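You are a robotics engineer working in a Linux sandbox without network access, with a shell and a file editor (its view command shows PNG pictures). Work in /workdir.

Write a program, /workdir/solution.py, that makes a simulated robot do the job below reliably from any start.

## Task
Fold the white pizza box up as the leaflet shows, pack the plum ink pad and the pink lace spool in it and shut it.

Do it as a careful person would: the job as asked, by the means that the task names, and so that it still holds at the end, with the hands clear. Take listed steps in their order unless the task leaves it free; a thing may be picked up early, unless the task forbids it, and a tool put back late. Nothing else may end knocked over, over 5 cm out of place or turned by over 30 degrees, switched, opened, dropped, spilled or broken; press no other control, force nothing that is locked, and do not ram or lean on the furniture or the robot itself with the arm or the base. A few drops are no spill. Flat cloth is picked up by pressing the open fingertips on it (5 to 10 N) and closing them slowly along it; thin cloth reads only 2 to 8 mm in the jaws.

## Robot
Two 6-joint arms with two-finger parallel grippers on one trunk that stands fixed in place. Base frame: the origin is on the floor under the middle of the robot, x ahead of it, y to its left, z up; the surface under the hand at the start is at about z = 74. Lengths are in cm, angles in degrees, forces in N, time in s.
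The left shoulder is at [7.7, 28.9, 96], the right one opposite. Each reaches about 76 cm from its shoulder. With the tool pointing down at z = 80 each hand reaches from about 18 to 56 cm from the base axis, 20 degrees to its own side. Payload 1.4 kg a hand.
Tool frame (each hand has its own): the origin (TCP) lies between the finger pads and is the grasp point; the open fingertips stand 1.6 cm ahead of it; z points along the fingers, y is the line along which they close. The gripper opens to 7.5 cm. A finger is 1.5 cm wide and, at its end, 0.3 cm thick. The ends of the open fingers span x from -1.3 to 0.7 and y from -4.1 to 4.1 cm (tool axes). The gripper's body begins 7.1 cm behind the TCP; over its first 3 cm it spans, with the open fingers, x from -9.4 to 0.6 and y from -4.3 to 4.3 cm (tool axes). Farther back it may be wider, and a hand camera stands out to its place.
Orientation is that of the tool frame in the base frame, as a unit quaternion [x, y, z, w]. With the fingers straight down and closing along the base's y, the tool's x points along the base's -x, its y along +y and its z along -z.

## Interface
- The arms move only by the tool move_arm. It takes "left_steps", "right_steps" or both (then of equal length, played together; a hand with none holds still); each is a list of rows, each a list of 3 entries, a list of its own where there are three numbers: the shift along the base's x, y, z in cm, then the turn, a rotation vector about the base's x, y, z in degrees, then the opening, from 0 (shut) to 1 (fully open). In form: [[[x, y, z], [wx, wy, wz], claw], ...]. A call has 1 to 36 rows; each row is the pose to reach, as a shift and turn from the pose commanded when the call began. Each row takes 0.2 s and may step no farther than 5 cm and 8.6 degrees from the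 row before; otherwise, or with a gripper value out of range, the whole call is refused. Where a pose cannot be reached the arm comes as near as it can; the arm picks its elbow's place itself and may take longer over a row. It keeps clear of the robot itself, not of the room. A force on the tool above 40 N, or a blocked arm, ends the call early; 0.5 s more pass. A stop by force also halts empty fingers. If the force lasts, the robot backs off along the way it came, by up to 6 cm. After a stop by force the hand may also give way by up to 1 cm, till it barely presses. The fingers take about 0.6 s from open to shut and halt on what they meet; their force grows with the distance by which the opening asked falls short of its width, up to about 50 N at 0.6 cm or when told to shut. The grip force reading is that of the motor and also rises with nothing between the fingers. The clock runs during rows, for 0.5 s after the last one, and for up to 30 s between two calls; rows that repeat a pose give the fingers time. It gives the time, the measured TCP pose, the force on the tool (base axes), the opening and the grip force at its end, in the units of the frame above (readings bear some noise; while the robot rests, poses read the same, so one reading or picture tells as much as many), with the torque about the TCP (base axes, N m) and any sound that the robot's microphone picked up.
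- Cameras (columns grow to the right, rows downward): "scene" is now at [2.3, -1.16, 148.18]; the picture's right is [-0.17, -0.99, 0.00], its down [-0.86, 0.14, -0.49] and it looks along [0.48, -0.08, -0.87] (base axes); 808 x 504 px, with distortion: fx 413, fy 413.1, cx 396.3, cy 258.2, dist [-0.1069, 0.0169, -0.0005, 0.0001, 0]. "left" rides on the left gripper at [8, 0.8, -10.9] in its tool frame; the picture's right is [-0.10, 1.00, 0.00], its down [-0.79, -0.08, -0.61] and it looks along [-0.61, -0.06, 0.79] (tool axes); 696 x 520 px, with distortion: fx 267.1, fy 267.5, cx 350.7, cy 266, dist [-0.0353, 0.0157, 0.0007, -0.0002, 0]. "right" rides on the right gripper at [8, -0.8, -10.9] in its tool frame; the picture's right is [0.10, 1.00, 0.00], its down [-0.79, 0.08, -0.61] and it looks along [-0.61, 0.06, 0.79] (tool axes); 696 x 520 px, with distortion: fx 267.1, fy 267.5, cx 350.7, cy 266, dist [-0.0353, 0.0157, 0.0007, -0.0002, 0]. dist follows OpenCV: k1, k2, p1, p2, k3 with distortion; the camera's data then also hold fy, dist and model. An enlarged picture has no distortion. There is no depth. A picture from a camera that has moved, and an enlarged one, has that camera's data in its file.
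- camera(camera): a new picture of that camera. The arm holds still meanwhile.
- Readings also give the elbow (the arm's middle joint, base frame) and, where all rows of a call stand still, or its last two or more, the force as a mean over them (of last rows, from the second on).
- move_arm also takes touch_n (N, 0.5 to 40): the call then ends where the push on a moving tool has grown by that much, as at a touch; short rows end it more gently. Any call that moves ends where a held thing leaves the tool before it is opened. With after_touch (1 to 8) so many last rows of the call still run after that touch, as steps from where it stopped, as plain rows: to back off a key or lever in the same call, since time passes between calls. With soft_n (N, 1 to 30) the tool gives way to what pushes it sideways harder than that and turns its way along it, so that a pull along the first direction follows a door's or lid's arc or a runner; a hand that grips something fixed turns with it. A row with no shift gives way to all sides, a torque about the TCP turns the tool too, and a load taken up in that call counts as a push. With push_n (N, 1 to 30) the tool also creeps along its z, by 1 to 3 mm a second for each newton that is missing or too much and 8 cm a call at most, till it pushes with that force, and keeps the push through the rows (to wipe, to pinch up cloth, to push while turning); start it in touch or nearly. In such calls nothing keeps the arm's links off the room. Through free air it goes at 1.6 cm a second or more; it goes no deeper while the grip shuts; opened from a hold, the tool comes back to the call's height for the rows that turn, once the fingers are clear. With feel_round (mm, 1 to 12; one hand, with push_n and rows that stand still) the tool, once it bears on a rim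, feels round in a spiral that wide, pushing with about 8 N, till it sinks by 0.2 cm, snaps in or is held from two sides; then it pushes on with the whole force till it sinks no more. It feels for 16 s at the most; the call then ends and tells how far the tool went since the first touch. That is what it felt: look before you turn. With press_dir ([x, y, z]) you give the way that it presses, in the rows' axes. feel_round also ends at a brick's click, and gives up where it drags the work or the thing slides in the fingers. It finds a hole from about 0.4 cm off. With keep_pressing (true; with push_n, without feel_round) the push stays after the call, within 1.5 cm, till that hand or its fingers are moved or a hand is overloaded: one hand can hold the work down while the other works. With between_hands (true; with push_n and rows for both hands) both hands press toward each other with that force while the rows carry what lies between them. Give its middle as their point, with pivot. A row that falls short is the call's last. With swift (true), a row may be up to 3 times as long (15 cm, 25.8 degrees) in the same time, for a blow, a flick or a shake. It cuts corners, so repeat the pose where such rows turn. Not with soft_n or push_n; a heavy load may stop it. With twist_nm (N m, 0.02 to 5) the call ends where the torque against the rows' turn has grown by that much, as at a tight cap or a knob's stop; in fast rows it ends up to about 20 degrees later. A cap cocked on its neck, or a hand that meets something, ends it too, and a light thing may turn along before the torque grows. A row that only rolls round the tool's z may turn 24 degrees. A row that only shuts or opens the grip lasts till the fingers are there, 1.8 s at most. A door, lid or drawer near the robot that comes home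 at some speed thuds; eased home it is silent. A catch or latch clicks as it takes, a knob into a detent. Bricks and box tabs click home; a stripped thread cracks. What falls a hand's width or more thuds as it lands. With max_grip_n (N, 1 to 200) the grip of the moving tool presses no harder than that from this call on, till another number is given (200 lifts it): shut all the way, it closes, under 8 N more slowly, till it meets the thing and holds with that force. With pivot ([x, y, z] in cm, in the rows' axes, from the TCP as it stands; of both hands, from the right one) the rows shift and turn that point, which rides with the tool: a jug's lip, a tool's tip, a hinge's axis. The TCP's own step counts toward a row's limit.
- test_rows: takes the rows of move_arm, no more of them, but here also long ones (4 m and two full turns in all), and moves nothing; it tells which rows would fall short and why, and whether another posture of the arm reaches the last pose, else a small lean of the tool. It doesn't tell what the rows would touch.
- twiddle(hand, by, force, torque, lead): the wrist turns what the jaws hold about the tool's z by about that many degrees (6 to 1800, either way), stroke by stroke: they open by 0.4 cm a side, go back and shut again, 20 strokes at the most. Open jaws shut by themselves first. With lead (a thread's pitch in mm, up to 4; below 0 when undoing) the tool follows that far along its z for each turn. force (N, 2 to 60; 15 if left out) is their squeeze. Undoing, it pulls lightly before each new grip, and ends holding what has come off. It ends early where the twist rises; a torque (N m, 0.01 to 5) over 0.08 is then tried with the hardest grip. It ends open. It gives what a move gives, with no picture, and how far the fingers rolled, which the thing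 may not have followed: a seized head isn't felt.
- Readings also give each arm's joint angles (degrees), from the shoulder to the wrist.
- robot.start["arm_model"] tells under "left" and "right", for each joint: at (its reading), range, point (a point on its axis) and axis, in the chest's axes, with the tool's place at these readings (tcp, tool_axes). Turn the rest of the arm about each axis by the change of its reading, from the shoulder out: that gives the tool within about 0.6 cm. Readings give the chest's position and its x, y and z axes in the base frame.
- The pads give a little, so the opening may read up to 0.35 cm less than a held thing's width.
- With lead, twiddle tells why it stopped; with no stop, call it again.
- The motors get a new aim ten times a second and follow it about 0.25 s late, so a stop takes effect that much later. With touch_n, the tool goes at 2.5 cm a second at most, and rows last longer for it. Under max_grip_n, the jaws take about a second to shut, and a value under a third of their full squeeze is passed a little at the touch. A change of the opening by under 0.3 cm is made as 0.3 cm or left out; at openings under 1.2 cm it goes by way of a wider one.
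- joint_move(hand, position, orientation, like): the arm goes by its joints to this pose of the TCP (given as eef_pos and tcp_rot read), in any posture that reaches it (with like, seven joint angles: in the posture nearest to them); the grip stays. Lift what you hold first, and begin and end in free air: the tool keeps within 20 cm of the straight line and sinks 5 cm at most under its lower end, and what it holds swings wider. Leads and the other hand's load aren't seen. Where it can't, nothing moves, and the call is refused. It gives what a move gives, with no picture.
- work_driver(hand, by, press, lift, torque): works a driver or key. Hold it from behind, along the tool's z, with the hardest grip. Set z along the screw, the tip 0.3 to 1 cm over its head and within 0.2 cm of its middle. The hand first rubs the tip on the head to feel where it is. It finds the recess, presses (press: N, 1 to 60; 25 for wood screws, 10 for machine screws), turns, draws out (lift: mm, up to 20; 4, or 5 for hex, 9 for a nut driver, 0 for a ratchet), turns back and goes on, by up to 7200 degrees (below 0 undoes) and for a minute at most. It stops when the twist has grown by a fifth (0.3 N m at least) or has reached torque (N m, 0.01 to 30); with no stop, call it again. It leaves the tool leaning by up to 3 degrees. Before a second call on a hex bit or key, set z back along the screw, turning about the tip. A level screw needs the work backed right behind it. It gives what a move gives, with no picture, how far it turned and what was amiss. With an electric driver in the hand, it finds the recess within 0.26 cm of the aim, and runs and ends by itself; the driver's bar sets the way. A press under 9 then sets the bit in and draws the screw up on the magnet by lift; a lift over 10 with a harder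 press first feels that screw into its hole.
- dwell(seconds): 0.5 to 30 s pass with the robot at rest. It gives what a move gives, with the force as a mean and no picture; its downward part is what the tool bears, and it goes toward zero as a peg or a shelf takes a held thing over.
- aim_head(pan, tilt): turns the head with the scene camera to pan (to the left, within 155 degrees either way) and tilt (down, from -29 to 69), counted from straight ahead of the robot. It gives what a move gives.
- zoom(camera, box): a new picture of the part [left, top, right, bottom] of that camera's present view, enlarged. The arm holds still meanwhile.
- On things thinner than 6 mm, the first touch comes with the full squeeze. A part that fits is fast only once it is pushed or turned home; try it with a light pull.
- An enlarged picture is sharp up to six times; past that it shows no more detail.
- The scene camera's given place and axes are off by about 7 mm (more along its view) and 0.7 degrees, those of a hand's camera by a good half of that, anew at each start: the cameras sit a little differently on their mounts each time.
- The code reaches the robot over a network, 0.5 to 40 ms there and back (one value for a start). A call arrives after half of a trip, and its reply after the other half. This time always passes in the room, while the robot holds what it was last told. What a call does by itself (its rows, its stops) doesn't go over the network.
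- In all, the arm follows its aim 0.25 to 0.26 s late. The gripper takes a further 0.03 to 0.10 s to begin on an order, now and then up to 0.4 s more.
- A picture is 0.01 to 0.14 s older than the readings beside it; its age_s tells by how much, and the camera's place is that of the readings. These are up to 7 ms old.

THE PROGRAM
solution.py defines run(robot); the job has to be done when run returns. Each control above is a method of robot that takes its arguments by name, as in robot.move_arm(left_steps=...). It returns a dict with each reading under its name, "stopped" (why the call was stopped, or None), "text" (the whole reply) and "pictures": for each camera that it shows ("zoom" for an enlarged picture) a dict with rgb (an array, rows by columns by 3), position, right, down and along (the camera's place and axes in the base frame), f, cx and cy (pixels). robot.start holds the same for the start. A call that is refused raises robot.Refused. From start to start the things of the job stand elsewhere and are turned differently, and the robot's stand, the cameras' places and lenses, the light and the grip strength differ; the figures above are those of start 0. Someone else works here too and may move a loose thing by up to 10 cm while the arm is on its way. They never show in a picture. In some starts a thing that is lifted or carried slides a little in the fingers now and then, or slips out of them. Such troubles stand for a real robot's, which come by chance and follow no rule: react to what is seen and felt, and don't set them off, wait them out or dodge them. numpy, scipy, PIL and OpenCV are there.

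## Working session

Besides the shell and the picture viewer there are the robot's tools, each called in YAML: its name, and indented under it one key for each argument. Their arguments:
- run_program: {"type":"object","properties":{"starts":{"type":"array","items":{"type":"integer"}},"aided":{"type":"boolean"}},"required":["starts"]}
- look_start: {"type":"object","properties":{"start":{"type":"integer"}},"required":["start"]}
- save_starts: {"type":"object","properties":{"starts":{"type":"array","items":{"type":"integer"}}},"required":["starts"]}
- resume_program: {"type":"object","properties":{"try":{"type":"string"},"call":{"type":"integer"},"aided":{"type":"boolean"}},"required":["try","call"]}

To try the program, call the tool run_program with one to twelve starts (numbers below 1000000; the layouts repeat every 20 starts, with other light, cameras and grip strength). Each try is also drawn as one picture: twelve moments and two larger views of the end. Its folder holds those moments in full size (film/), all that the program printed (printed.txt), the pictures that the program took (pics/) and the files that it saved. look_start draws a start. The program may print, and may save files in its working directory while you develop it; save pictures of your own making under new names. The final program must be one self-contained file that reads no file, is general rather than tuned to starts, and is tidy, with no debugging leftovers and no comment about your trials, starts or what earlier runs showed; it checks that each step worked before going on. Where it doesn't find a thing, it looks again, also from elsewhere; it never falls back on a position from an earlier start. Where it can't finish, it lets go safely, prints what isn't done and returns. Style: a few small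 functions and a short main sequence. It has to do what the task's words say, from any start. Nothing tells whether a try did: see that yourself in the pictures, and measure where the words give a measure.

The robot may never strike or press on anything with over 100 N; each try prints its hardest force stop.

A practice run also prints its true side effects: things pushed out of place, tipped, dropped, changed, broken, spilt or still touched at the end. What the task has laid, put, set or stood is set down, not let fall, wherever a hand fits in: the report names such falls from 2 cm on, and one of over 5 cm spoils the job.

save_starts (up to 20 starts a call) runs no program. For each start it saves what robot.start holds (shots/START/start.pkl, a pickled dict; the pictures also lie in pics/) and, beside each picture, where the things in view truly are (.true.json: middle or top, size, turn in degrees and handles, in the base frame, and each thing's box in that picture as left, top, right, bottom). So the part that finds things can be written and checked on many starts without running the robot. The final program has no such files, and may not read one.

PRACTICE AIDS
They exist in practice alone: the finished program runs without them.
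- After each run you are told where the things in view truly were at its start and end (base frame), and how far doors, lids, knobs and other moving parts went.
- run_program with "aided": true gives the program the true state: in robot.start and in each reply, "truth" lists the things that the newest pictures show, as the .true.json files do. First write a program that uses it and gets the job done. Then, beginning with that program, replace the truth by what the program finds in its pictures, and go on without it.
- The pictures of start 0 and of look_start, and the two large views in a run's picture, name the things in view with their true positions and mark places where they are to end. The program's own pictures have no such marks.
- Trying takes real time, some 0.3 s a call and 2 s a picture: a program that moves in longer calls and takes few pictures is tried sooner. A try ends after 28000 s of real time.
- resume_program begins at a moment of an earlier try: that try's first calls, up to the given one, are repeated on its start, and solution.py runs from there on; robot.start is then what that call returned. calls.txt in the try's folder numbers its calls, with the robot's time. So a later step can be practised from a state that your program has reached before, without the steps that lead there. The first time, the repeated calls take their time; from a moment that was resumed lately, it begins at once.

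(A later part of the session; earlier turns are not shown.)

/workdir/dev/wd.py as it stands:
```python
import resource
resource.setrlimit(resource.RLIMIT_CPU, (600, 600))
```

```bash
cd /workdir && ls dev && ls runs | tail -10
```

```text
body.npz
boxm.py
build.sh
cal.py
chk.py
coll.npy
e1.py
e10.py
e11.py
e12.py
e13.py
e14.py
e15.py
e16.py
e17.py
e18.py
e19.py
e2.py
e20.py
e21.py
e22.py
e23.py
e24.py
e25.py
e26.py
e27.py
e28.py
e29.py
e3.py
e30.py
e31.py
e32.py
e33.py
e34.py
e35.py
e36.py
e37.py
e38.py
e4.py
e5.py
e6.py
e7.py
e8.py
e9.py
errm.py
flatfit.py
fmap.py
g3.py
kin.py
mk.py
mot.py
reach.py
rig.py
steps.py
viz.py
wd.py
041_start17
042_start17
043_start17
044_start17
045_start17
046_start17
047_start17
048_start17
049_start17
050_start17
```

```bash
cd /workdir && cat dev/rig.py && cat dev/mk.py
```

```text
np.set_printoptions(precision=2, suppress=True, linewidth=200)
HANDS = ("left", "right")
TABLE = 74.0

def attitude(az, lean=0.0, tilt=0.0):
    """Tool pointing down, camera side facing az; leaning toward that side, tilting toward its y."""
    return rot("z", az) @ rot("x", tilt) @ rot("y", lean) @ np.diag([1.0, -1.0, -1.0])

STIFF = np.array([330, 345, 360, 14, 12, 10])
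FLEX = np.array([1600, 2100, 1100, 105, 115, 100])

def jacobian(hand, q, point):
    def place(q):
        p, R = links(hand, q)[4:]
        return p + R @ point
    return np.column_stack([place(q + 0.01 * e) - place(q) for e in np.eye(6)]) / np.radians(0.01) / 100

class Rig:
    def __init__(self, robot, state=None):
        self.robot, self.last = robot, robot.start
        self.model = {h: ArmModel(h) for h in HANDS}
        self.aim = {h: self.read(h) for h in HANDS}
        self.claw = {h: min(1.0, self.last[h + "_width"] / 7.5) for h in HANDS}
        self.box = None
        self.calls = 0
        self.states = {}; self.told = {}; self.meant = {}; self.truepath = {}
        if state:
            self.aim, self.claw, self.box, self.calls = state["aim"], state["claw"], state["box"], state["calls"]
            for h in HANDS: self.model[h].x = state["x"][h]
            self.meant = state.get("meant", {})

    def call(self, name, **kw):
        reply = getattr(self.robot, name)(**kw); self.calls += 1
        self.last = {**self.last, **reply}
        self.log = getattr(self, "log", [])
        self.log.append((name, dict(self.aim), {k: v for k, v in self.last.items() if k != "pictures"}))
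        return self.last

    def mark(self, tag):
        import pickle, copy
        self.states[tag] = copy.deepcopy(dict(aim=self.aim, claw=self.claw, box=self.box, calls=self.calls, meant=self.meant, x={h: self.model[h].x for h in HANDS}))
        pickle.dump(self.states, open("states.pkl", "wb")); pickle.dump(getattr(self, "log", []), open("log.pkl", "wb")); print("MARK", tag, self.calls)

    def read(self, h):
        return np.array(self.last[h + "_eef_pos"], float), Rot.from_quat(self.last[h + "_tcp_rot"]).as_matrix()

    def tip(self, h, finger=0):
        """Where the fingertip truly is, in the box frame (height over the table)."""
        q = ik(h, *self.read(h))
        p, R = self.model[h].bent(q - (ik(h, *self.aim[h]) - q) * STIFF / FLEX, self.model[h].x)
        return self.box[1].T @ (p + R @ (TIP + [0, finger * self.last[h + "_width"] / 2, 0]) - self.box[0]) + [0, 0, HALF_CARD]

    def way(self, point, R, claw=0.0, finger=0, ask=None, force=(0, 0, 0)):
        R = self.box[1] @ R
        tip = TIP + [0, finger * claw * 3.75, 0]
        return self.box[0] + self.box[1] @ (np.array(point, float) - [0, 0, HALF_CARD]) - R @ tip, R, claw if ask is None else ask, tip, self.box[1] @ np.array(force, float)

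    def path(self, h, ways, cm, deg):
        p0, R0 = self.aim[h]
        out = []
        t0 = self.meant.get(h) or self.model[h].true(p0, R0)
        for p, R, claw, *push in ways:
            t1 = (p, R)
            p, R = self.model[h].order(p, R)
            if push and push[1].any():
                q = ik(h, p, R)
                p, R = links(h, q + np.degrees(jacobian(h, q, push[0]).T @ push[1] * (1 / STIFF + 1 / FLEX)))[4:]
            spin = turn_of(R @ R0.T)
            n = max(1, int(np.ceil(max(np.linalg.norm(p - p0) / cm, np.linalg.norm(spin) / deg) - 1e-6)))
            out += [(p0 + (p - p0) * i / n, turn(spin * i / n) @ R0, claw, (t0[0] + (t1[0] - t0[0]) * i / n, turn(turn_of(t1[1] @ t0[1].T) * i / n) @ t0[1])) for i in range(1, n + 1)]
            p0, R0, t0 = p, R, t1
        self.meant[h] = t0
        return out

    def swing(self, h, way):
        q0, q1 = ik(h, *self.aim[h]), ik(h, *self.model[h].order(*way[:2]))
        n = int(np.abs(q1 - q0).max() / 5) + 1
        return [(*self.model[h].bent(q0 + (q1 - q0) * i / n, self.model[h].x), way[2]) for i in range(1, n + 1)]

    def move(self, left=None, right=None, cm=3.0, deg=7.5, **kw):
        paths = {h: self.path(h, w, cm, deg) for h, w in (("left", left), ("right", right)) if w}
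        n = max(map(len, paths.values()))
        paths = {h: p + p[-1:] * (n - len(p)) for h, p in paths.items()}
        for k in range(0, n, 36):
            rows = {}
            for h, path in paths.items():
                p0, R0 = self.aim[h]
                rows[h + "_steps"] = [[(p - p0).tolist(), turn_of(R @ R0.T).tolist(), float(c)] for p, R, c, _ in path[k:k + 36]]
                p, R, self.claw[h], _ = path[k:k + 36][-1]; self.truepath[h] = [x[3] for x in path[k:k + 36]]
                self.aim[h] = (p, R)
            self.call("move_arm", **rows, **kw)
            short = [l for l in self.last["text"].split("\n") if "out of reach" in l]
            for l in self.last["text"].split("\n"):
                if "sound" in l or "heard" in l or "microphone" in l: print("SOUND", l)
            if self.last["stopped"] or short:
                print("STOPPED", self.last["stopped"], short)
                for h in HANDS:
                    if self.last["stopped"] or any(l.startswith(h) for l in short): self.aim[h] = self.read(h); self.meant[h] = None
                return False
        return True

    NAMES = {"left side": "far", "right side": "near", "left front ear": "fFe", "right front ear": "nFe", "left back ear": "fBe", "right back ear": "nBe", "front wall": "front", "wall top": "top", "inner wall": "inner", "back wall": "back", "lid": "lid", "lid flap": "flap", "left lid wing": "fW", "right lid wing": "nW"}
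    def truth(self):
        t = self.last.get("truth") or []
        return {x["name"].replace("white pizza box ", ""): x for x in (t["things"] if isinstance(t, dict) else t)}

    def force(self, h, finger=0):
        """Force of the fingertip on the work (box frame), from the joints' give."""
        q = ik(h, *self.read(h)); J = jacobian(h, q, TIP + [0, finger * self.last[h + "_width"] / 2, 0])
        w = 1 / np.array([1, 1, 1, .15, .15, .15])
        return self.box[1].T @ np.linalg.lstsq(J.T * w[:, None], w * STIFF * np.radians(ik(h, *self.aim[h]) - q), rcond=None)[0]

    def lag(self, h):
        return self.box[1].T @ (self.read(h)[0] - self.aim[h][0])

    def angle(self, short):
        name = [k for k, v in self.NAMES.items() if v == short][0]
        self.known = getattr(self, "known", {})
        T = self.truth()
        if name in T: self.known[short] = T[name]["now"]
        return self.known.get(short, 0.0)

    def track(self):
        T = self.truth()
        if "white pizza box" in T and "centre" in T["white pizza box"]:
            b = T["white pizza box"]; self.box = (np.array([*b["centre"][:2], 74.14]), rot("z", b["yaw"] + 180))

    def show(self, tag="", hands=HANDS, finger=0):
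        s = "%s#%d" % (tag, self.calls)
        for h in hands:
            s += " %s%s f%s|%.0f w%.1f" % (h[0].upper(), np.round(self.tip(h, finger), 2), np.round(self.force(h, finger), 1), np.linalg.norm(self.last[h + "_wrist_force"]), self.last[h + "_width"])
        T = self.truth()
        if "white pizza box" in T:
            b = T["white pizza box"]; s += " box%s %d t%s" % (np.round(self.box[1].T @ (b["centre"] - self.box[0]), 1), (b["yaw"] + 360) % 360 - 180, b["tilt"])
        s += " " + " ".join("%s=%.0f" % (v, T[k]["now"]) for k, v in self.NAMES.items() if k in T and abs(T[k]["now"] - self.told.get(k, 0)) >= 1.5)
        self.told.update({k: T[k]["now"] for k in self.NAMES if k in T and abs(T[k]["now"] - self.told.get(k, 0)) >= 1.5})
        import re
        print(re.sub(r"\[ +", "[", re.sub(" +", " ", s)))

    def snap(self, cam="scene", at=(0, 0, 2), half=90):
        if cam != "scene": return self.call("camera", camera=cam)["pictures"][cam]
        if not hasattr(self, "scene"): self.scene = Camera(self.call("camera", camera="scene")["pictures"]["scene"])
        x, y = self.scene.pixels(self.box[0] + self.box[1] @ np.array(at, float))[0]
        return self.call("zoom", camera="scene", box=[int(x - half), int(y - half * .62), int(x + half), int(y + half * .62)])["pictures"]["zoom"]

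def rig17(robot):
    g = Rig(robot, STATE)
    if STATE: return g
    g.model["left"].x = np.array([3.3, -0.47, -0.7, 0.29, -1.33, 0.56, 0.64, -0.19, 7.38, 1.37, -1.23, 0.29, 0.58, 0.96, -0.74, -0.05, 0.34, 0.3, 0.03, 0.12, -0.23])
    g.model["right"].x = np.array([-0.05, 0.29, -0.03, 0.24, -1.23, 0.1, 0.3, 0.41, -0.91, 0.67, -0.77, 0.32, 0.58, 0.97, -0.65, 0.04, 0.26, -0.28, 0.0, 0.51, -0.27])
    g.box = (np.array([36.2, 5.1, 74.14]), rot("z", -2.2))
    g.move(**{h: g.swing(h, g.way((0, 30 * SIGN[h], 16), attitude(90 * SIGN[h], 25))) for h in HANDS})
    g.call("aim_head", pan=5, tilt=63)
    g.snap(half=150); g.mark("ready")
    return g
#!/usr/bin/env python3
"""mk.py exp.py [run tag]: build a test solution, optionally with the saved state of an earlier run; dry run prints tight clearances"""
import sys,pickle,base64,os
D='/workdir/dev/'
src=''.join(open(D+f).read()+'\n' for f in ['wd.py','kin.py','boxm.py','cal.py','rig.py','steps.py'])
state='STATE=None\n'
if len(sys.argv)>2:
    st=pickle.load(open(f'/workdir/runs/{sys.argv[2]}/states.pkl','rb'))[sys.argv[3]]
    state=f'import pickle,base64\nSTATE=pickle.loads(base64.b64decode({base64.b64encode(pickle.dumps(st))!r}))\n'; print('resume call',st['calls'])
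src+=state+open(D+sys.argv[1]).read()
open('/workdir/solution.py','w').write(src)
import signal; signal.alarm(110)
import io,contextlib,traceback; os.chdir('/tmp')
G={}; exec(compile(src,'/workdir/solution.py','exec'),G); exec(open(D+'chk.py').read(),G)
import numpy as np
class Fake:
    def __init__(s):
        s.start=pickle.load(open('/workdir/shots/17/start.pkl','rb')); s.start['pictures']['zoom']=s.start['pictures']['scene']; s.r=dict(s.start); s.rows=0; s.notes=[]
        s.aim=dict(G['STATE']['aim']) if G['STATE'] else {h:(np.array(s.r[h+'_eef_pos']),G['Rot'].from_quat(s.r[h+'_tcp_rot']).as_matrix()) for h in('left','right')}
        for h in s.aim: s.r[h+'_eef_pos']=s.start[h+'_eef_pos']=s.aim[h][0]; s.r[h+'_tcp_rot']=s.start[h+'_tcp_rot']=G['Rot'].from_matrix(s.aim[h][1]).as_quat()
    def move_arm(s,**k):
        fr=sys._getframe(); 
        while 'self' not in fr.f_locals or type(fr.f_locals['self']).__name__!='Rig': fr=fr.f_back
        g=fr.f_locals['self']
        where='<'.join(f'{f.name}:{f.lineno}' for f in traceback.extract_stack()[::-1] if f.filename.endswith('solution.py') and f.name not in('call','move','go'))
        n=max(len(k.get(h+'_steps',[])) for h in s.aim); s.rows+=n; start=dict(s.aim); worst={}
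        def note(key,v,lim,extra=''):
            if v<lim and v<worst.get(key,(99,))[0]: worst[key]=(round(float(v),1),extra)
        for i in range(n):
            for h in s.aim:
                if h+'_steps' in k:
                    d,w,c=k[h+'_steps'][i]; p,R=start[h][0]+d,G['turn'](w)@start[h][1]; s.aim[h]=(p,R)
                    s.r[h+'_eef_pos']=p; s.r[h+'_tcp_rot']=G['Rot'].from_matrix(R).as_quat(); s.r[h+'_width']=7.5*c
                    note(h[0]+'joint',G['margin'](h,p,R),8,np.round(G['ik'](h,p,R)).tolist()); note(h[0]+'body',G['body_gap'](h,p,R),2)
                    if i%3==0 or i==n-1:
                        C=G['hand_cloud'](c); tp,tR=g.truepath[h][i]; X=(tp+C[:,:3]@tR.T-g.box[0])@g.box[1]
                        note(h[0]+'table',X[C[:,3]>0,2].min()+.14,.8)
                        d,name,j=G['box_gap'](X[C[:,3]>0],getattr(g,'expect',{})); note(h[0]+'box',d,1.0,name+'/%d'%C[C[:,3]>0][j,3])
            note('arms',G['arm_gap'](s.aim['left'],s.aim['right']),1.5)
            if i%2==0 or i==n-1:
                T=[g.truepath[h][i] if h+'_steps' in k else g.meant.get(h) or g.model[h].true(*s.aim[h]) for h in('left','right')]
                note('TRUE',G['full_gap'](*T,*[s.r[h+'_width']/7.5 for h in('left','right')]),3)
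        if worst: s.notes.append(f'{where} {worst}')
        return dict(s.r)
    def __getattr__(s,n): return lambda **k: dict(s.r)
import collections
G["Rig"].truth=lambda s: collections.defaultdict(lambda:{"now":float(os.environ.get('ANG',20))})
G["Rig"].angle=lambda s,n: getattr(s,"expect",{}).get(n,float(os.environ.get("ANG",15)))
f=Fake()
try:
    with contextlib.redirect_stdout(io.StringIO()): G['run'](f)
    print('dry ok, rows',f.rows)
finally: print('\n'.join(f.notes[:25]))
```

```bash
cd /workdir && cat dev/steps.py && cat dev/e38.py
```

```text
cs = lambda a: (np.cos(np.radians(a)), np.sin(np.radians(a)))
OTHER = {"left": "right", "right": "left"}

def go(g, h, ways, **kw):
    return g.move(**{h: ways}, **kw)

def hold(g, h, u, v, lean=20, N=20, push=(0, 0), az=None, tilt=0):
    R = attitude(90 * SIGN[h] if az is None else az, lean, tilt)
    go(g, h, g.swing(h, g.way((u, v, 9), R)) + [g.way((u, v, 1.0), R)])
    go(g, h, [g.way((u, v, 0.0), R), g.way((u, v, 0.2), R, force=(*push, -N))], cm=.4)
    g.held = getattr(g, "held", {}); g.held[h] = (u, v, R)

def unhold(g, h):
    u, v, R = g.held[h]
    go(g, h, [g.way((u, v, 0.1), R), g.way((u, v, 1.0), R)], cm=.4)
    go(g, h, [g.way((u, v, 9), R)])

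def park(g, h):
    go(g, h, g.swing(h, g.way((0, 28 * SIGN[h], 16), attitude(90 * SIGN[h], 25))))

UP = np.array([0, 0, 1.0])

def facing(az, lean, tilt, d):
    """Attitude with the body tilted toward d, and the finger on that side."""
    outer = int(np.sign(attitude(az)[:, 1] @ d))
    return attitude(az, lean, outer * tilt), outer

def flick(g, h, hinge, d, L, az, N, top=44, step=4, lean=38):
    hinge, d = np.array([*hinge, 0.0]), np.array([*d, 0.0]); R, outer = facing(az, lean, 5, d)
    def W(a, out=0, up=0, H=0, down=0):
        c, n = cs(a); T = np.interp(a, (0, 13, 40), (0, 29, 41)) / L if H else 0
        return g.way(hinge + d * (L + out) * c + UP * ((L + out) * n + up), R, 6 / 7.5, outer, force=-d * H + UP * ((T - H * n) / c - down))
    go(g, h, g.swing(h, W(0, .8, 8)) + [W(0, .8, .8)])
    go(g, h, [W(0, .6, 0), W(0, .6, 0, 0, 4)], cm=.35)
    go(g, h, [W(0, .1, 0, n, 4) for n in np.linspace(1, N, 7)], cm=1); g.show("pre", [h], outer)
    go(g, h, [W(a, .1, 0, N * (1 + a / 100)) for a in np.arange(0, top + 1, step)], cm=2); g.show(f"N={N} lifted", HANDS, outer)
    go(g, h, [W(top, 0, 0, N / 2), W(top, 0, 0, 0), W(top - 15, 2.5, 1)], cm=2); g.show("rest", [])

def push_wall(g, h, hinge, d, L, az, a0, top, seconds=4, lean=38):
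    hinge, d = np.array([*hinge, 0.0]), np.array([*d, 0.0]); R, outer = facing(az, lean, 0, d)
    def W(a, out=0, down=0, N=0):
        c, n = cs(a)
        opening = np.interp(a, (30, 100), (0, 7.5))
        k = np.clip((a - 80) / 30, 0, 1)
        edge = np.array([L * c + .14 * n + .25 + .3, L * n - min(.85, L * n - .15)])
        face = np.array([(L - 1) * c + .14 * n + .25, .14 + (L - 1) * n - .14 * c])
        x, w = edge + k * (face - edge)
        f = -d if a < 90 else -d * n + UP * c
        return g.way(hinge + d * (x + out) + UP * (w - down), R, opening / 7.5, -outer, force=N * f)
    go(g, h, [W(a0, 1.0, -2.5), W(a0, 1.0), W(a0, 0, N=3)], cm=1.2)
    arc = [a for a in np.arange(a0 + 10, top, 10)] + [top]
    force = lambda a: (np.interp(a, (a0, a0 + 15, 45, 70), (3, 11, 10, 6.5)) if a0 < 30 else 6.5) * 4.8 / L
    go(g, h, [W(a, N=force(a)) for a in arc], cm=1.0); g.show(f"over {top}", [h], -outer)
    g.call("dwell", seconds=seconds); g.show("dwelt", [])
    go(g, h, [W(a) for a in np.arange(top - 12, .7 * (top - 16) - 10, -12)] + [W(.7 * (top - 16) - 10, .8), W(.7 * (top - 16) - 10, .8, -3)], cm=1.5); g.show("rest", [])

def front_way(g, v, w, opening, tilt, side, f=(0, 0)):
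    u, lean = getattr(g, 'front', (-1, 20))
    R, outer = facing(180, lean, tilt, np.array([0, 1.0, 0]))
    return g.way((u, v, w), R, opening / 7.5, side * outer, force=(0, *f))

def lift_front(g):
    h = "left"; W = lambda v, w, f=(0, 0): front_way(g, v, w, 3.5, 30, 1, f)
    go(g, h, [W(19.5, 4), W(19.5, .5), W(17.5, .5), W(16.3, .5, (-2, 0))], cm=1.2); g.show("under", [h], 1)
    def rising(a):
        c, n = cs(a); r = np.interp(a, (13, 45), (9.7, 9.3))
        return W(7.9 + r * c - 1.0, r * n - 1.7, 4.5 * np.array([-cs(a + 20)[1], cs(a + 20)[0]]))
    for part in (np.arange(15, 36, 5), np.arange(40, 71, 6), np.arange(76, 101, 6)):
        go(g, h, [rising(a) for a in part], cm=1.2); g.show("up", [h], 1)
    go(g, h, [W(9, 7.5), W(14, 7), W(17, 7), W(18, 12)], cm=1.5); g.show("rest", [])

def roll_front(g):
    h = "left"; W = lambda v, w, opening, tilt, f=(0, 0): front_way(g, v, w, opening, tilt, -1, f)
    def curling(b, r=3.5):
        (c1, n1), (c, n) = cs(b / 2), cs(b)
        return np.array([7.9 - .68 * n1 - r * n + .14 * c, .14 + 4.82 + .68 * c1 + r * c + .14 * n]), 8 * np.array([-c, -n])
    go(g, h, [W(18, 12, 5, 20), W(18, 6.5, 5, 20)])
    go(g, h, [W(13, 6.5, 5, 20), W(10.5, 7, 5, 20, (-2, 0))] + [W(*(curling(b)[0] + [.25, 0]), 7, 20 + b / 16, curling(b)[1] * .8) for b in np.arange(50, 101, 10)], cm=1.2); g.show("over", [h], -1); g.mark("over")
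    for b in (100, 115, 130, 145, 160, 170):
        (v, w), f = curling(b); tilt = np.interp(b, (100, 145, 170), (26, 14, 0))
        go(g, h, [W(v, w, (8.1 - v) / cs(tilt)[0], tilt, (0, min(f[1] * .8, 0)))] * 3, cm=.6); g.show(f"b={b}", [h], -1)
    go(g, h, [W(7.08 - .4, 1.3, 1.7, 0)] * 2); g.show("pinch", [h], -1)
    go(g, h, [front_way(g, 7.56, 1.3, 0, 0, 0)] * 6, max_grip_n=25); g.show("pinched", [h], -1)
    go(g, h, [front_way(g, 7.56, w, 3, 0, 0) for w in (1.3, 1.3, 1.3, 1.3, 12)]); g.show("released", [])

def drag(g, target, yaw=0, spots={"left": (0, 4), "right": (0, -15)}, N=6):
    p0, R0 = g.box; a0 = np.degrees(np.arctan2(R0[1, 0], R0[0, 0])); p1 = np.array([*target, p0[2]])
    A = {h: attitude(110 * SIGN[h], 22) for h in spots}
    def W(h, k, w, N=0, pull=0):
        place = lambda k: p0 + (p1 - p0) * k + rot("z", a0 + (yaw - a0) * k) @ [*spots[h], 0]
        d = place(k + .01) - place(k)
        return g.way(R0.T @ (place(k) - p0) + [0, 0, w], R0.T @ A[h], force=R0.T @ (unit(d) * pull - [0, 0, N]))
    g.move(**{h: g.swing(h, W(h, 0, 9)) + [W(h, 0, 1)] for h in spots})
    g.move(**{h: [W(h, 0, .1), W(h, 0, .2, N)] for h in spots}, cm=.4); g.show("down")
    g.move(**{h: [W(h, k, .2, N, .6 * N) for k in np.linspace(.1, 1, 10)] + [W(h, 1, .2, N)] for h in spots}, cm=1.5); g.show("dragged")
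    g.move(**{h: [W(h, 1, .2), W(h, 1, 1), W(h, 1, 9)] for h in spots})
    g.box = (p1, rot("z", yaw)); g.track(); print("box", g.box[0], np.degrees(np.arctan2(g.box[1][1, 0], g.box[1][0, 0])))

def twist_ear(g, h, s, top=142, side=84, seconds=6):
    t = SIGN[h]
    def W(a, opening, up=0, wall=89):
        c, n = cs(a); e = np.array([-s * n, t * c, 0]); az = np.degrees(np.arctan2(e[1], e[0]))
        R, r = (attitude(az, 20), 4.7) if s > 0 else (attitude(az + 180, 0), 3.0)
        return g.way(np.array([s * (8.65 + 2.3 * cs(wall)[0]), t * 7.58, 2.4 + up]) + r * e, R, opening / 7.5)
    a0 = 0 if s > 0 else 22
    go(g, h, g.swing(h, W(a0, 5, 5, side)) + [W(a0, 5, 0, side)])
    go(g, h, [W(a0, 0, 0, side)] * 5, max_grip_n=20); g.show("grip", [h])
    go(g, h, [W(a, 0) for a in np.linspace(a0, top, 19)], deg=8); g.show(f"ear {top}", [h])
    g.call("dwell", seconds=seconds)
    go(g, h, [W(a, 0) for a in np.linspace(top, 88, 8)] + [W(88, 2.5)] * 4 + [W(88, 2.5, 5)], deg=8); g.show("rest", [])

def on_panel(g, panel, angles, point, into, flip, opening=0.0, force=(0, 0, 0)):
    """Fingers on both faces of a panel; point and direction as on the flat blank."""
    R, t = placed(angles)[panel]
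    return g.way(R @ [*point, 0] + t + [0, 0, HALF_CARD], R @ frame([*cs(into), 0], [0, 0, flip]), opening / 7.5, force=force)

def hold2(g, h, u, v, lean=20, N=14, az=90, opening=7.5, push=(0, 0)):
    R = attitude(az, lean)
    go(g, h, g.swing(h, g.way((u, v, 10), R, opening / 7.5)) + [g.way((u, v, 1.0), R, opening / 7.5)])
    go(g, h, [g.way((u, v, 0.0), R, opening / 7.5), g.way((u, v, 0.2), R, opening / 7.5, force=(*push, -N))], cm=.4)

def raise_lid(g, N=6):
    h, d, L = "right", np.array([0, -1.0, 0]), 23.48
    def W(a, out=0, up=0, H=0, down=0):
        R, outer = facing(180, 12, np.interp(a, (10, 70), (5, 45)), d)
        c, n = cs(a); T = np.interp(a, (0, 13, 40), (0, 33, 45)) / L if H else 0
        f = -d * H + UP * ((T - H * n) / c - down) if a < 30 else -H * (d * c + UP * n) + T * (UP * c - d * n)
        return g.way(d * (7.9 + (L + out) * c) + UP * ((L + out) * n + up) + R[:, 2] * np.interp(a, (15, 50), (0, 1.3)), R, 6 / 7.5, outer, force=f)
    go(g, h, g.swing(h, W(0, .8, 8)) + [W(0, .8, .8)])
    go(g, h, [W(0, .6, 0), W(0, .6, 0, 0, 4)], cm=.35)
    go(g, h, [W(0, .1, 0, n, 4) for n in np.linspace(1, N, 5)], cm=1); g.show("pre", [h], -1)
    for part in (np.arange(0, 21, 2), np.arange(24, 57, 4), np.arange(60, 99, 4)):
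        go(g, h, [W(a, .1, 0, np.interp(a, (20, 50), (N, 1.5))) for a in part], cm=2); g.show(f"a={part[-1]}", [h], 1)
    g.call("dwell", seconds=6)
    go(g, h, [W(a) for a in np.arange(90, 39, -5)] + [W(42, 0, 0), W(42, 5)], cm=2); g.show("rest", [])

def twist_wing(g, s, top=146, a0=30):
    h, wing = "right", "far wing" if s > 0 else "near wing"
    now = {"back": g.angle("back"), "lid": g.angle("lid")}
    def W(a, opening, back=0, flat=0):
        into = 90 + (np.interp(a, (60, 135), (6, 32)) if s > 0 else -28)
        p, *rest = on_panel(g, wing, {**now, wing: a}, np.array([s * 10.2, -23.9]) - back * np.array(cs(into)), into, s, opening)
        return (p - flat * 3 * cs(a)[1] * g.box[1] @ placed(now)["lid"][0][:, 2], *rest)
    go(g, h, g.swing(h, W(a0, 7, 3.5, 1)) + [W(a0, 7, 0, 1)]); g.show("astride", [h])
    go(g, h, [W(a0, 7 * k, 0, k) for k in np.linspace(1, 0, 5)] + [W(a0, 0)] * 2, max_grip_n=200); g.show(f"grip {g.last['right_grip_force']}", [h])
    for part in np.split(np.linspace(a0, top, 18), 3):
        go(g, h, [W(a, 0) for a in part], deg=8); g.show(f"wing {part[-1]:.0f}", [h])
    g.call("dwell", seconds=7)
    go(g, h, [W(a, 0) for a in np.linspace(top, 90, 8)] + [W(90, 2.5)] * 4 + [W(90, 2.5, 4)], deg=8); g.show("rest", [])

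def on_flap(g, angles, opening, out=0, lean=12, force=(0, 0, 0), u=0):
    return on_panel(g, "flap", angles, (u, -29.1 - out), 90 - lean, 1, opening, force)

def twist_wing2(g, s, lam, top=146, a0=30, rise=None):
    h, wing = "right", "far wing" if s > 0 else "near wing"
    back, lid = g.angle("back"), g.angle("lid")
    def W(a, opening, out=0, flat=0, k=0):
        now = {"back": back, "lid": lid + (0 if rise is None else k * (rise - back - lid))}
        into = 90 + s * lam
        p, *rest = on_panel(g, wing, {**now, wing: a}, np.array([s * 10.1, -24.1]) - out * np.array(cs(into)), into, s, opening)
        return (p - flat * 3 * cs(a)[1] * g.box[1] @ placed(now)["lid"][0][:, 2], *rest)
    go(g, h, g.swing(h, W(a0, 7, 3.5, 1)) + [W(a0, 7, 0, 1)]); g.show("astride", [h])
    go(g, h, [W(a0, 7 * k, 0, k) for k in np.linspace(1, 0, 5)] + [W(a0, 0)] * 2, max_grip_n=200); g.show(f"grip {g.last['right_grip_force']}", [h])
    go(g, h, [W(a, 0, k=(a - a0) / (top - a0)) for a in np.linspace(a0, top, 18)], deg=8); g.show(f"wing {top}", [h])
    g.call("dwell", seconds=7)
    go(g, h, [W(a, 0, k=1) for a in np.linspace(top, 90, 8)] + [W(90, 2.5, k=1)] * 4 + [W(90, 2.5, 4, k=1)], deg=8); g.show("rest", [])

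def on_front(g, opening=0.0, w=1.3, force=(0, 0, 0)):
    return g.way((-1, 7.56, w), attitude(180, 10), opening / 7.5, force=force)

def carry(g, x, y, yaw):
    p0, R0 = g.box; a0 = np.degrees(np.arctan2(R0[1, 0], R0[0, 0])); ways = []
    for k in np.linspace(.2, 1, 5):
        g.box = (p0 + k * (np.array([x, y, p0[2]]) - p0), rot("z", a0 + k * (yaw - a0))); ways.append(on_front(g))
    go(g, "left", ways, cm=1.5, deg=4)

A3 = lambda b, l, f=0: {"back": b, "lid": l, "flap": f}

def on_back(g, b, tilt, r=4.3, out=0.0, N=0.0, T=0.0, opening=0.0, finger=0, lean=12):
    c, n = cs(b); along, normal = np.array([0, -c, n]), np.array([0, n, c])
    R, outer = facing(180, lean, tilt, np.array([0, -1.0, 0]))
    return g.way(np.array([0, -7.9, .14]) + r * along - (.3 + out) * normal, R, opening / 7.5, finger * outer, force=N * normal + T * along)

def on_lid(g, b, l, r, tilt, out=0.0, N=0.0, T=0.0, lean=12):
    (cb, nb), (c, n) = cs(b), cs(b + l); along, normal = np.array([0, -c, n]), np.array([0, n, c])
    R, outer = facing(180, lean, tilt, np.array([0, -1.0, 0]))
    return g.way(np.array([0, -7.9 - 4.8 * cb, .14 + 4.8 * nb]) + r * along - (.3 + out) * normal, R, 0, force=N * normal + T * along)

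def at_front(g, v, w, force=(0, 0, 0)):
    return g.way((0, v, w), attitude(90, 48), 1, force=force)

def tilted(g, box, a):
    R = rot("x", -a); edge = np.array([0, 8.04, -.14])
    g.box = (box[0] + box[1] @ (edge - R @ edge), box[1] @ R)

BEHIND = lambda tilt, lean=12: facing(180, lean, tilt, np.array([0, -1.0, 0]))[0]

def under_lid(g, b, e, L, inside=2.0, below=0.0):
    (cb, nb), (c, n) = cs(b), cs(e)
    return g.way(np.array([0, -7.9 - 4.8 * cb, 4.8 * nb]) + (L - inside) * np.array([0, -c, n]) - (.3 + below) * np.array([0, n, c]), BEHIND(55))

def raise_back(g, b0):
    h = "right"
    go(g, h, [on_back(g, b0 + 3, 55, 5.6, .1), on_back(g, b0 + 3, 55, 4.3, 0, 2)], cm=1.2); g.show("behind", [h])
    g.expect.update(back=90, lid=30)
    go(g, h, [on_back(g, b, 55, 4.0, 0, 7) for b in np.linspace(b0 + 8, 92, 10)], cm=1); g.show("push")
    g.call("dwell", seconds=7); g.expect.update(back=50, lid=30)
    go(g, h, [on_back(g, b, 55) for b in (80, 65, 50)] + [g.way((0, -22, 6), BEHIND(55)), g.way((0, -28, 18), attitude(200, 20))], cm=2); g.show("rest", [])

def twist_wing3(g, s, lam, top, r, a0=15, rise=70):
    h, wing = "right", "far wing" if s > 0 else "near wing"
    back, lid = g.angle("back"), g.angle("lid")
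    def W(a, opening, out=0, flat=0, k=0):
        now = {"back": back, "lid": lid + k * (rise - back - lid)}
        into = 90 + s * lam
        p, *rest = on_panel(g, wing, {**now, wing: a}, np.array([s * (8.2 + r), -24.2]) - out * np.array(cs(into)), into, s, opening)
        return (p - flat * r * cs(a)[1] * g.box[1] @ placed(now)["lid"][0][:, 2], *rest)
    go(g, h, g.swing(h, W(a0, 7, 3.5, 1)) + [W(a0, 7, 0, 1)]); g.show("astride", [h])
    go(g, h, [W(a0, 7 * k, 0, k) for k in np.linspace(1, 0, 5)] + [W(a0, 0)] * 2, max_grip_n=200); g.show(f"grip {g.last['right_grip_force']}", [h])
    go(g, h, [W(a, 0, k=(a - a0) / (top - a0)) for a in np.linspace(a0, top, 20)], deg=8); g.show(f"wing {top}", [h])
    g.call("dwell", seconds=7)
    go(g, h, [W(a, 0, k=1) for a in np.linspace(top, 92, 9)] + [W(92, 2.5, k=1)] * 4 + [W(92, 2.5, 4.5, k=1)], deg=8); g.show("rest", [])

def fold_flap(g, top=150):
    h = "right"; b0, l0, f0 = g.angle("back"), g.angle("lid"), 0
    F = lambda b, l, f, o, out=0: on_flap(g, A3(b, l, f), o, out, lean=32, u=1)
    go(g, h, g.swing(h, F(b0, l0, 0, 6, 4)) + [F(b0, l0, 0, 6)] + [F(b0, l0, 0, 0)] * 5); g.show("grip", [h])
    g.expect.update(back=5, lid=7, flap=top)
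    go(g, h, [F(b0 + (5 - b0) * k, l0 + (7 - l0) * k, top * k, 0) for k in np.linspace(0, 1, 21)], cm=2); g.show("flap", [h])
    g.call("dwell", seconds=7); g.expect.update(back=12, lid=30, flap=90)
    go(g, h, [F(5 + 7 * k, 7 + 23 * k, top + (90 - top) * k, 0) for k in np.linspace(0, 1, 9)] + [F(12, 30, 90, 4)] * 4 + [F(12, 30, 90, 4, 4)], cm=2); g.show("rest", [h])

def tilt_ways(g, *angles):
    box, ways = g.box, []
    for a in angles: tilted(g, box, a); ways.append(on_front(g))
    g.box = box
    return ways

def stand_lid(g, first):
    h = "right"
    if first:
        go(g, "left", tilt_ways(g, 5, 10, 15), deg=3)
        go(g, h, g.swing(h, g.way((0, -38, 14), BEHIND(65))) + [g.way((0, -36, 6.5), BEHIND(72)), g.way((0, -27.5, 6.5), BEHIND(72))]); g.show("under", [h])
        g.expect.update(back=15, lid=15)
        g.move(left=tilt_ways(g, 12, 8, 4, 0), right=[on_lid(g, 12, 12, 16, 72), on_lid(g, 15, 15, 16, 72)], deg=3, cm=1.5); g.show("down")
        path = [(25, 20, 16), (35, 25, 16)]
    else:
        b, l = g.angle("back"), g.angle("lid")
        go(g, h, g.swing(h, g.way((0, -36, 14), BEHIND(65))) + [on_lid(g, b, l, 19, 72, 2.5), on_lid(g, b, l, 12, 72, 2.5)]); g.show("under", [h])
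        path = [(b + 5, l + 2, 12), (33, 29, 12)]
    g.expect.update(back=35, lid=25)
    go(g, h, [on_lid(g, b, l, r, 72, 0, 1.5) for b, l, r in path], cm=2); g.show("raised", [h])
    g.expect.update(back=55, lid=25)
    go(g, h, [on_lid(g, b, l, r, 72, 0, 30 / (r + 4.5), -1) for b, l, r in ((45, 25, 10), (50, 25, 7), (55, 25, 4))], cm=2); g.show("slid", [h])
    g.expect.update(back=90, lid=25)
    go(g, h, [on_lid(g, b, 25, 3.5, 65, 0, 4.5) for b in (64, 73, 82, 91)], cm=1); g.show("pushed")
    g.call("dwell", seconds=7); g.expect.update(back=45, lid=20)
    go(g, h, [on_lid(g, b, 20, 3.5, 70) for b in (80, 65, 50)] + [on_lid(g, 45, 20, 3.5, 70, 3), g.way((0, -32, 9), BEHIND(65)), g.way((0, -34, 20), attitude(200, 20))], cm=2); g.show("rest", [])

def look(g):
    g.snap(at=(0, -8, 6), half=170); g.show("look", []); g.track()
def run(robot):
    g = rig17(robot); g.expect = {"far": 89, "near": 89, "front": 90, "top": 80, "inner": 100, **{f"{a} {b} ear": 85 for a in ("far", "near") for b in ("front", "back")}}
    g.track(); h = "right"
    go(g, "left", g.swing("left", on_front(g, 4, 9)) + [on_front(g, 4)] + [on_front(g)] * 5, max_grip_n=200); carry(g, 40, 6, 0); g.mark("fixed")
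    stand_lid(g, True); g.mark("back")
    carry(g, 41, 8, -10); look(g)
    if g.angle("back") < 30: return
    twist_wing3(g, -1, 14, 153, 2.8, rise=62); g.expect.update({"near wing": 90, "lid": 20, "back": 42}); g.mark("wing1")
    carry(g, 39, 8, -28); look(g)
    twist_wing3(g, 1, 16, 153, 2.8, rise=58); g.expect["far wing"] = 90; g.mark("wing2")
    carry(g, 40, 6, 0); look(g)
    fold_flap(g); go(g, h, g.swing(h, g.way((0, -34, 20), attitude(200, 20)))); look(g); g.mark("flap")
    stand_lid(g, False); look(g); g.mark("back2")
```

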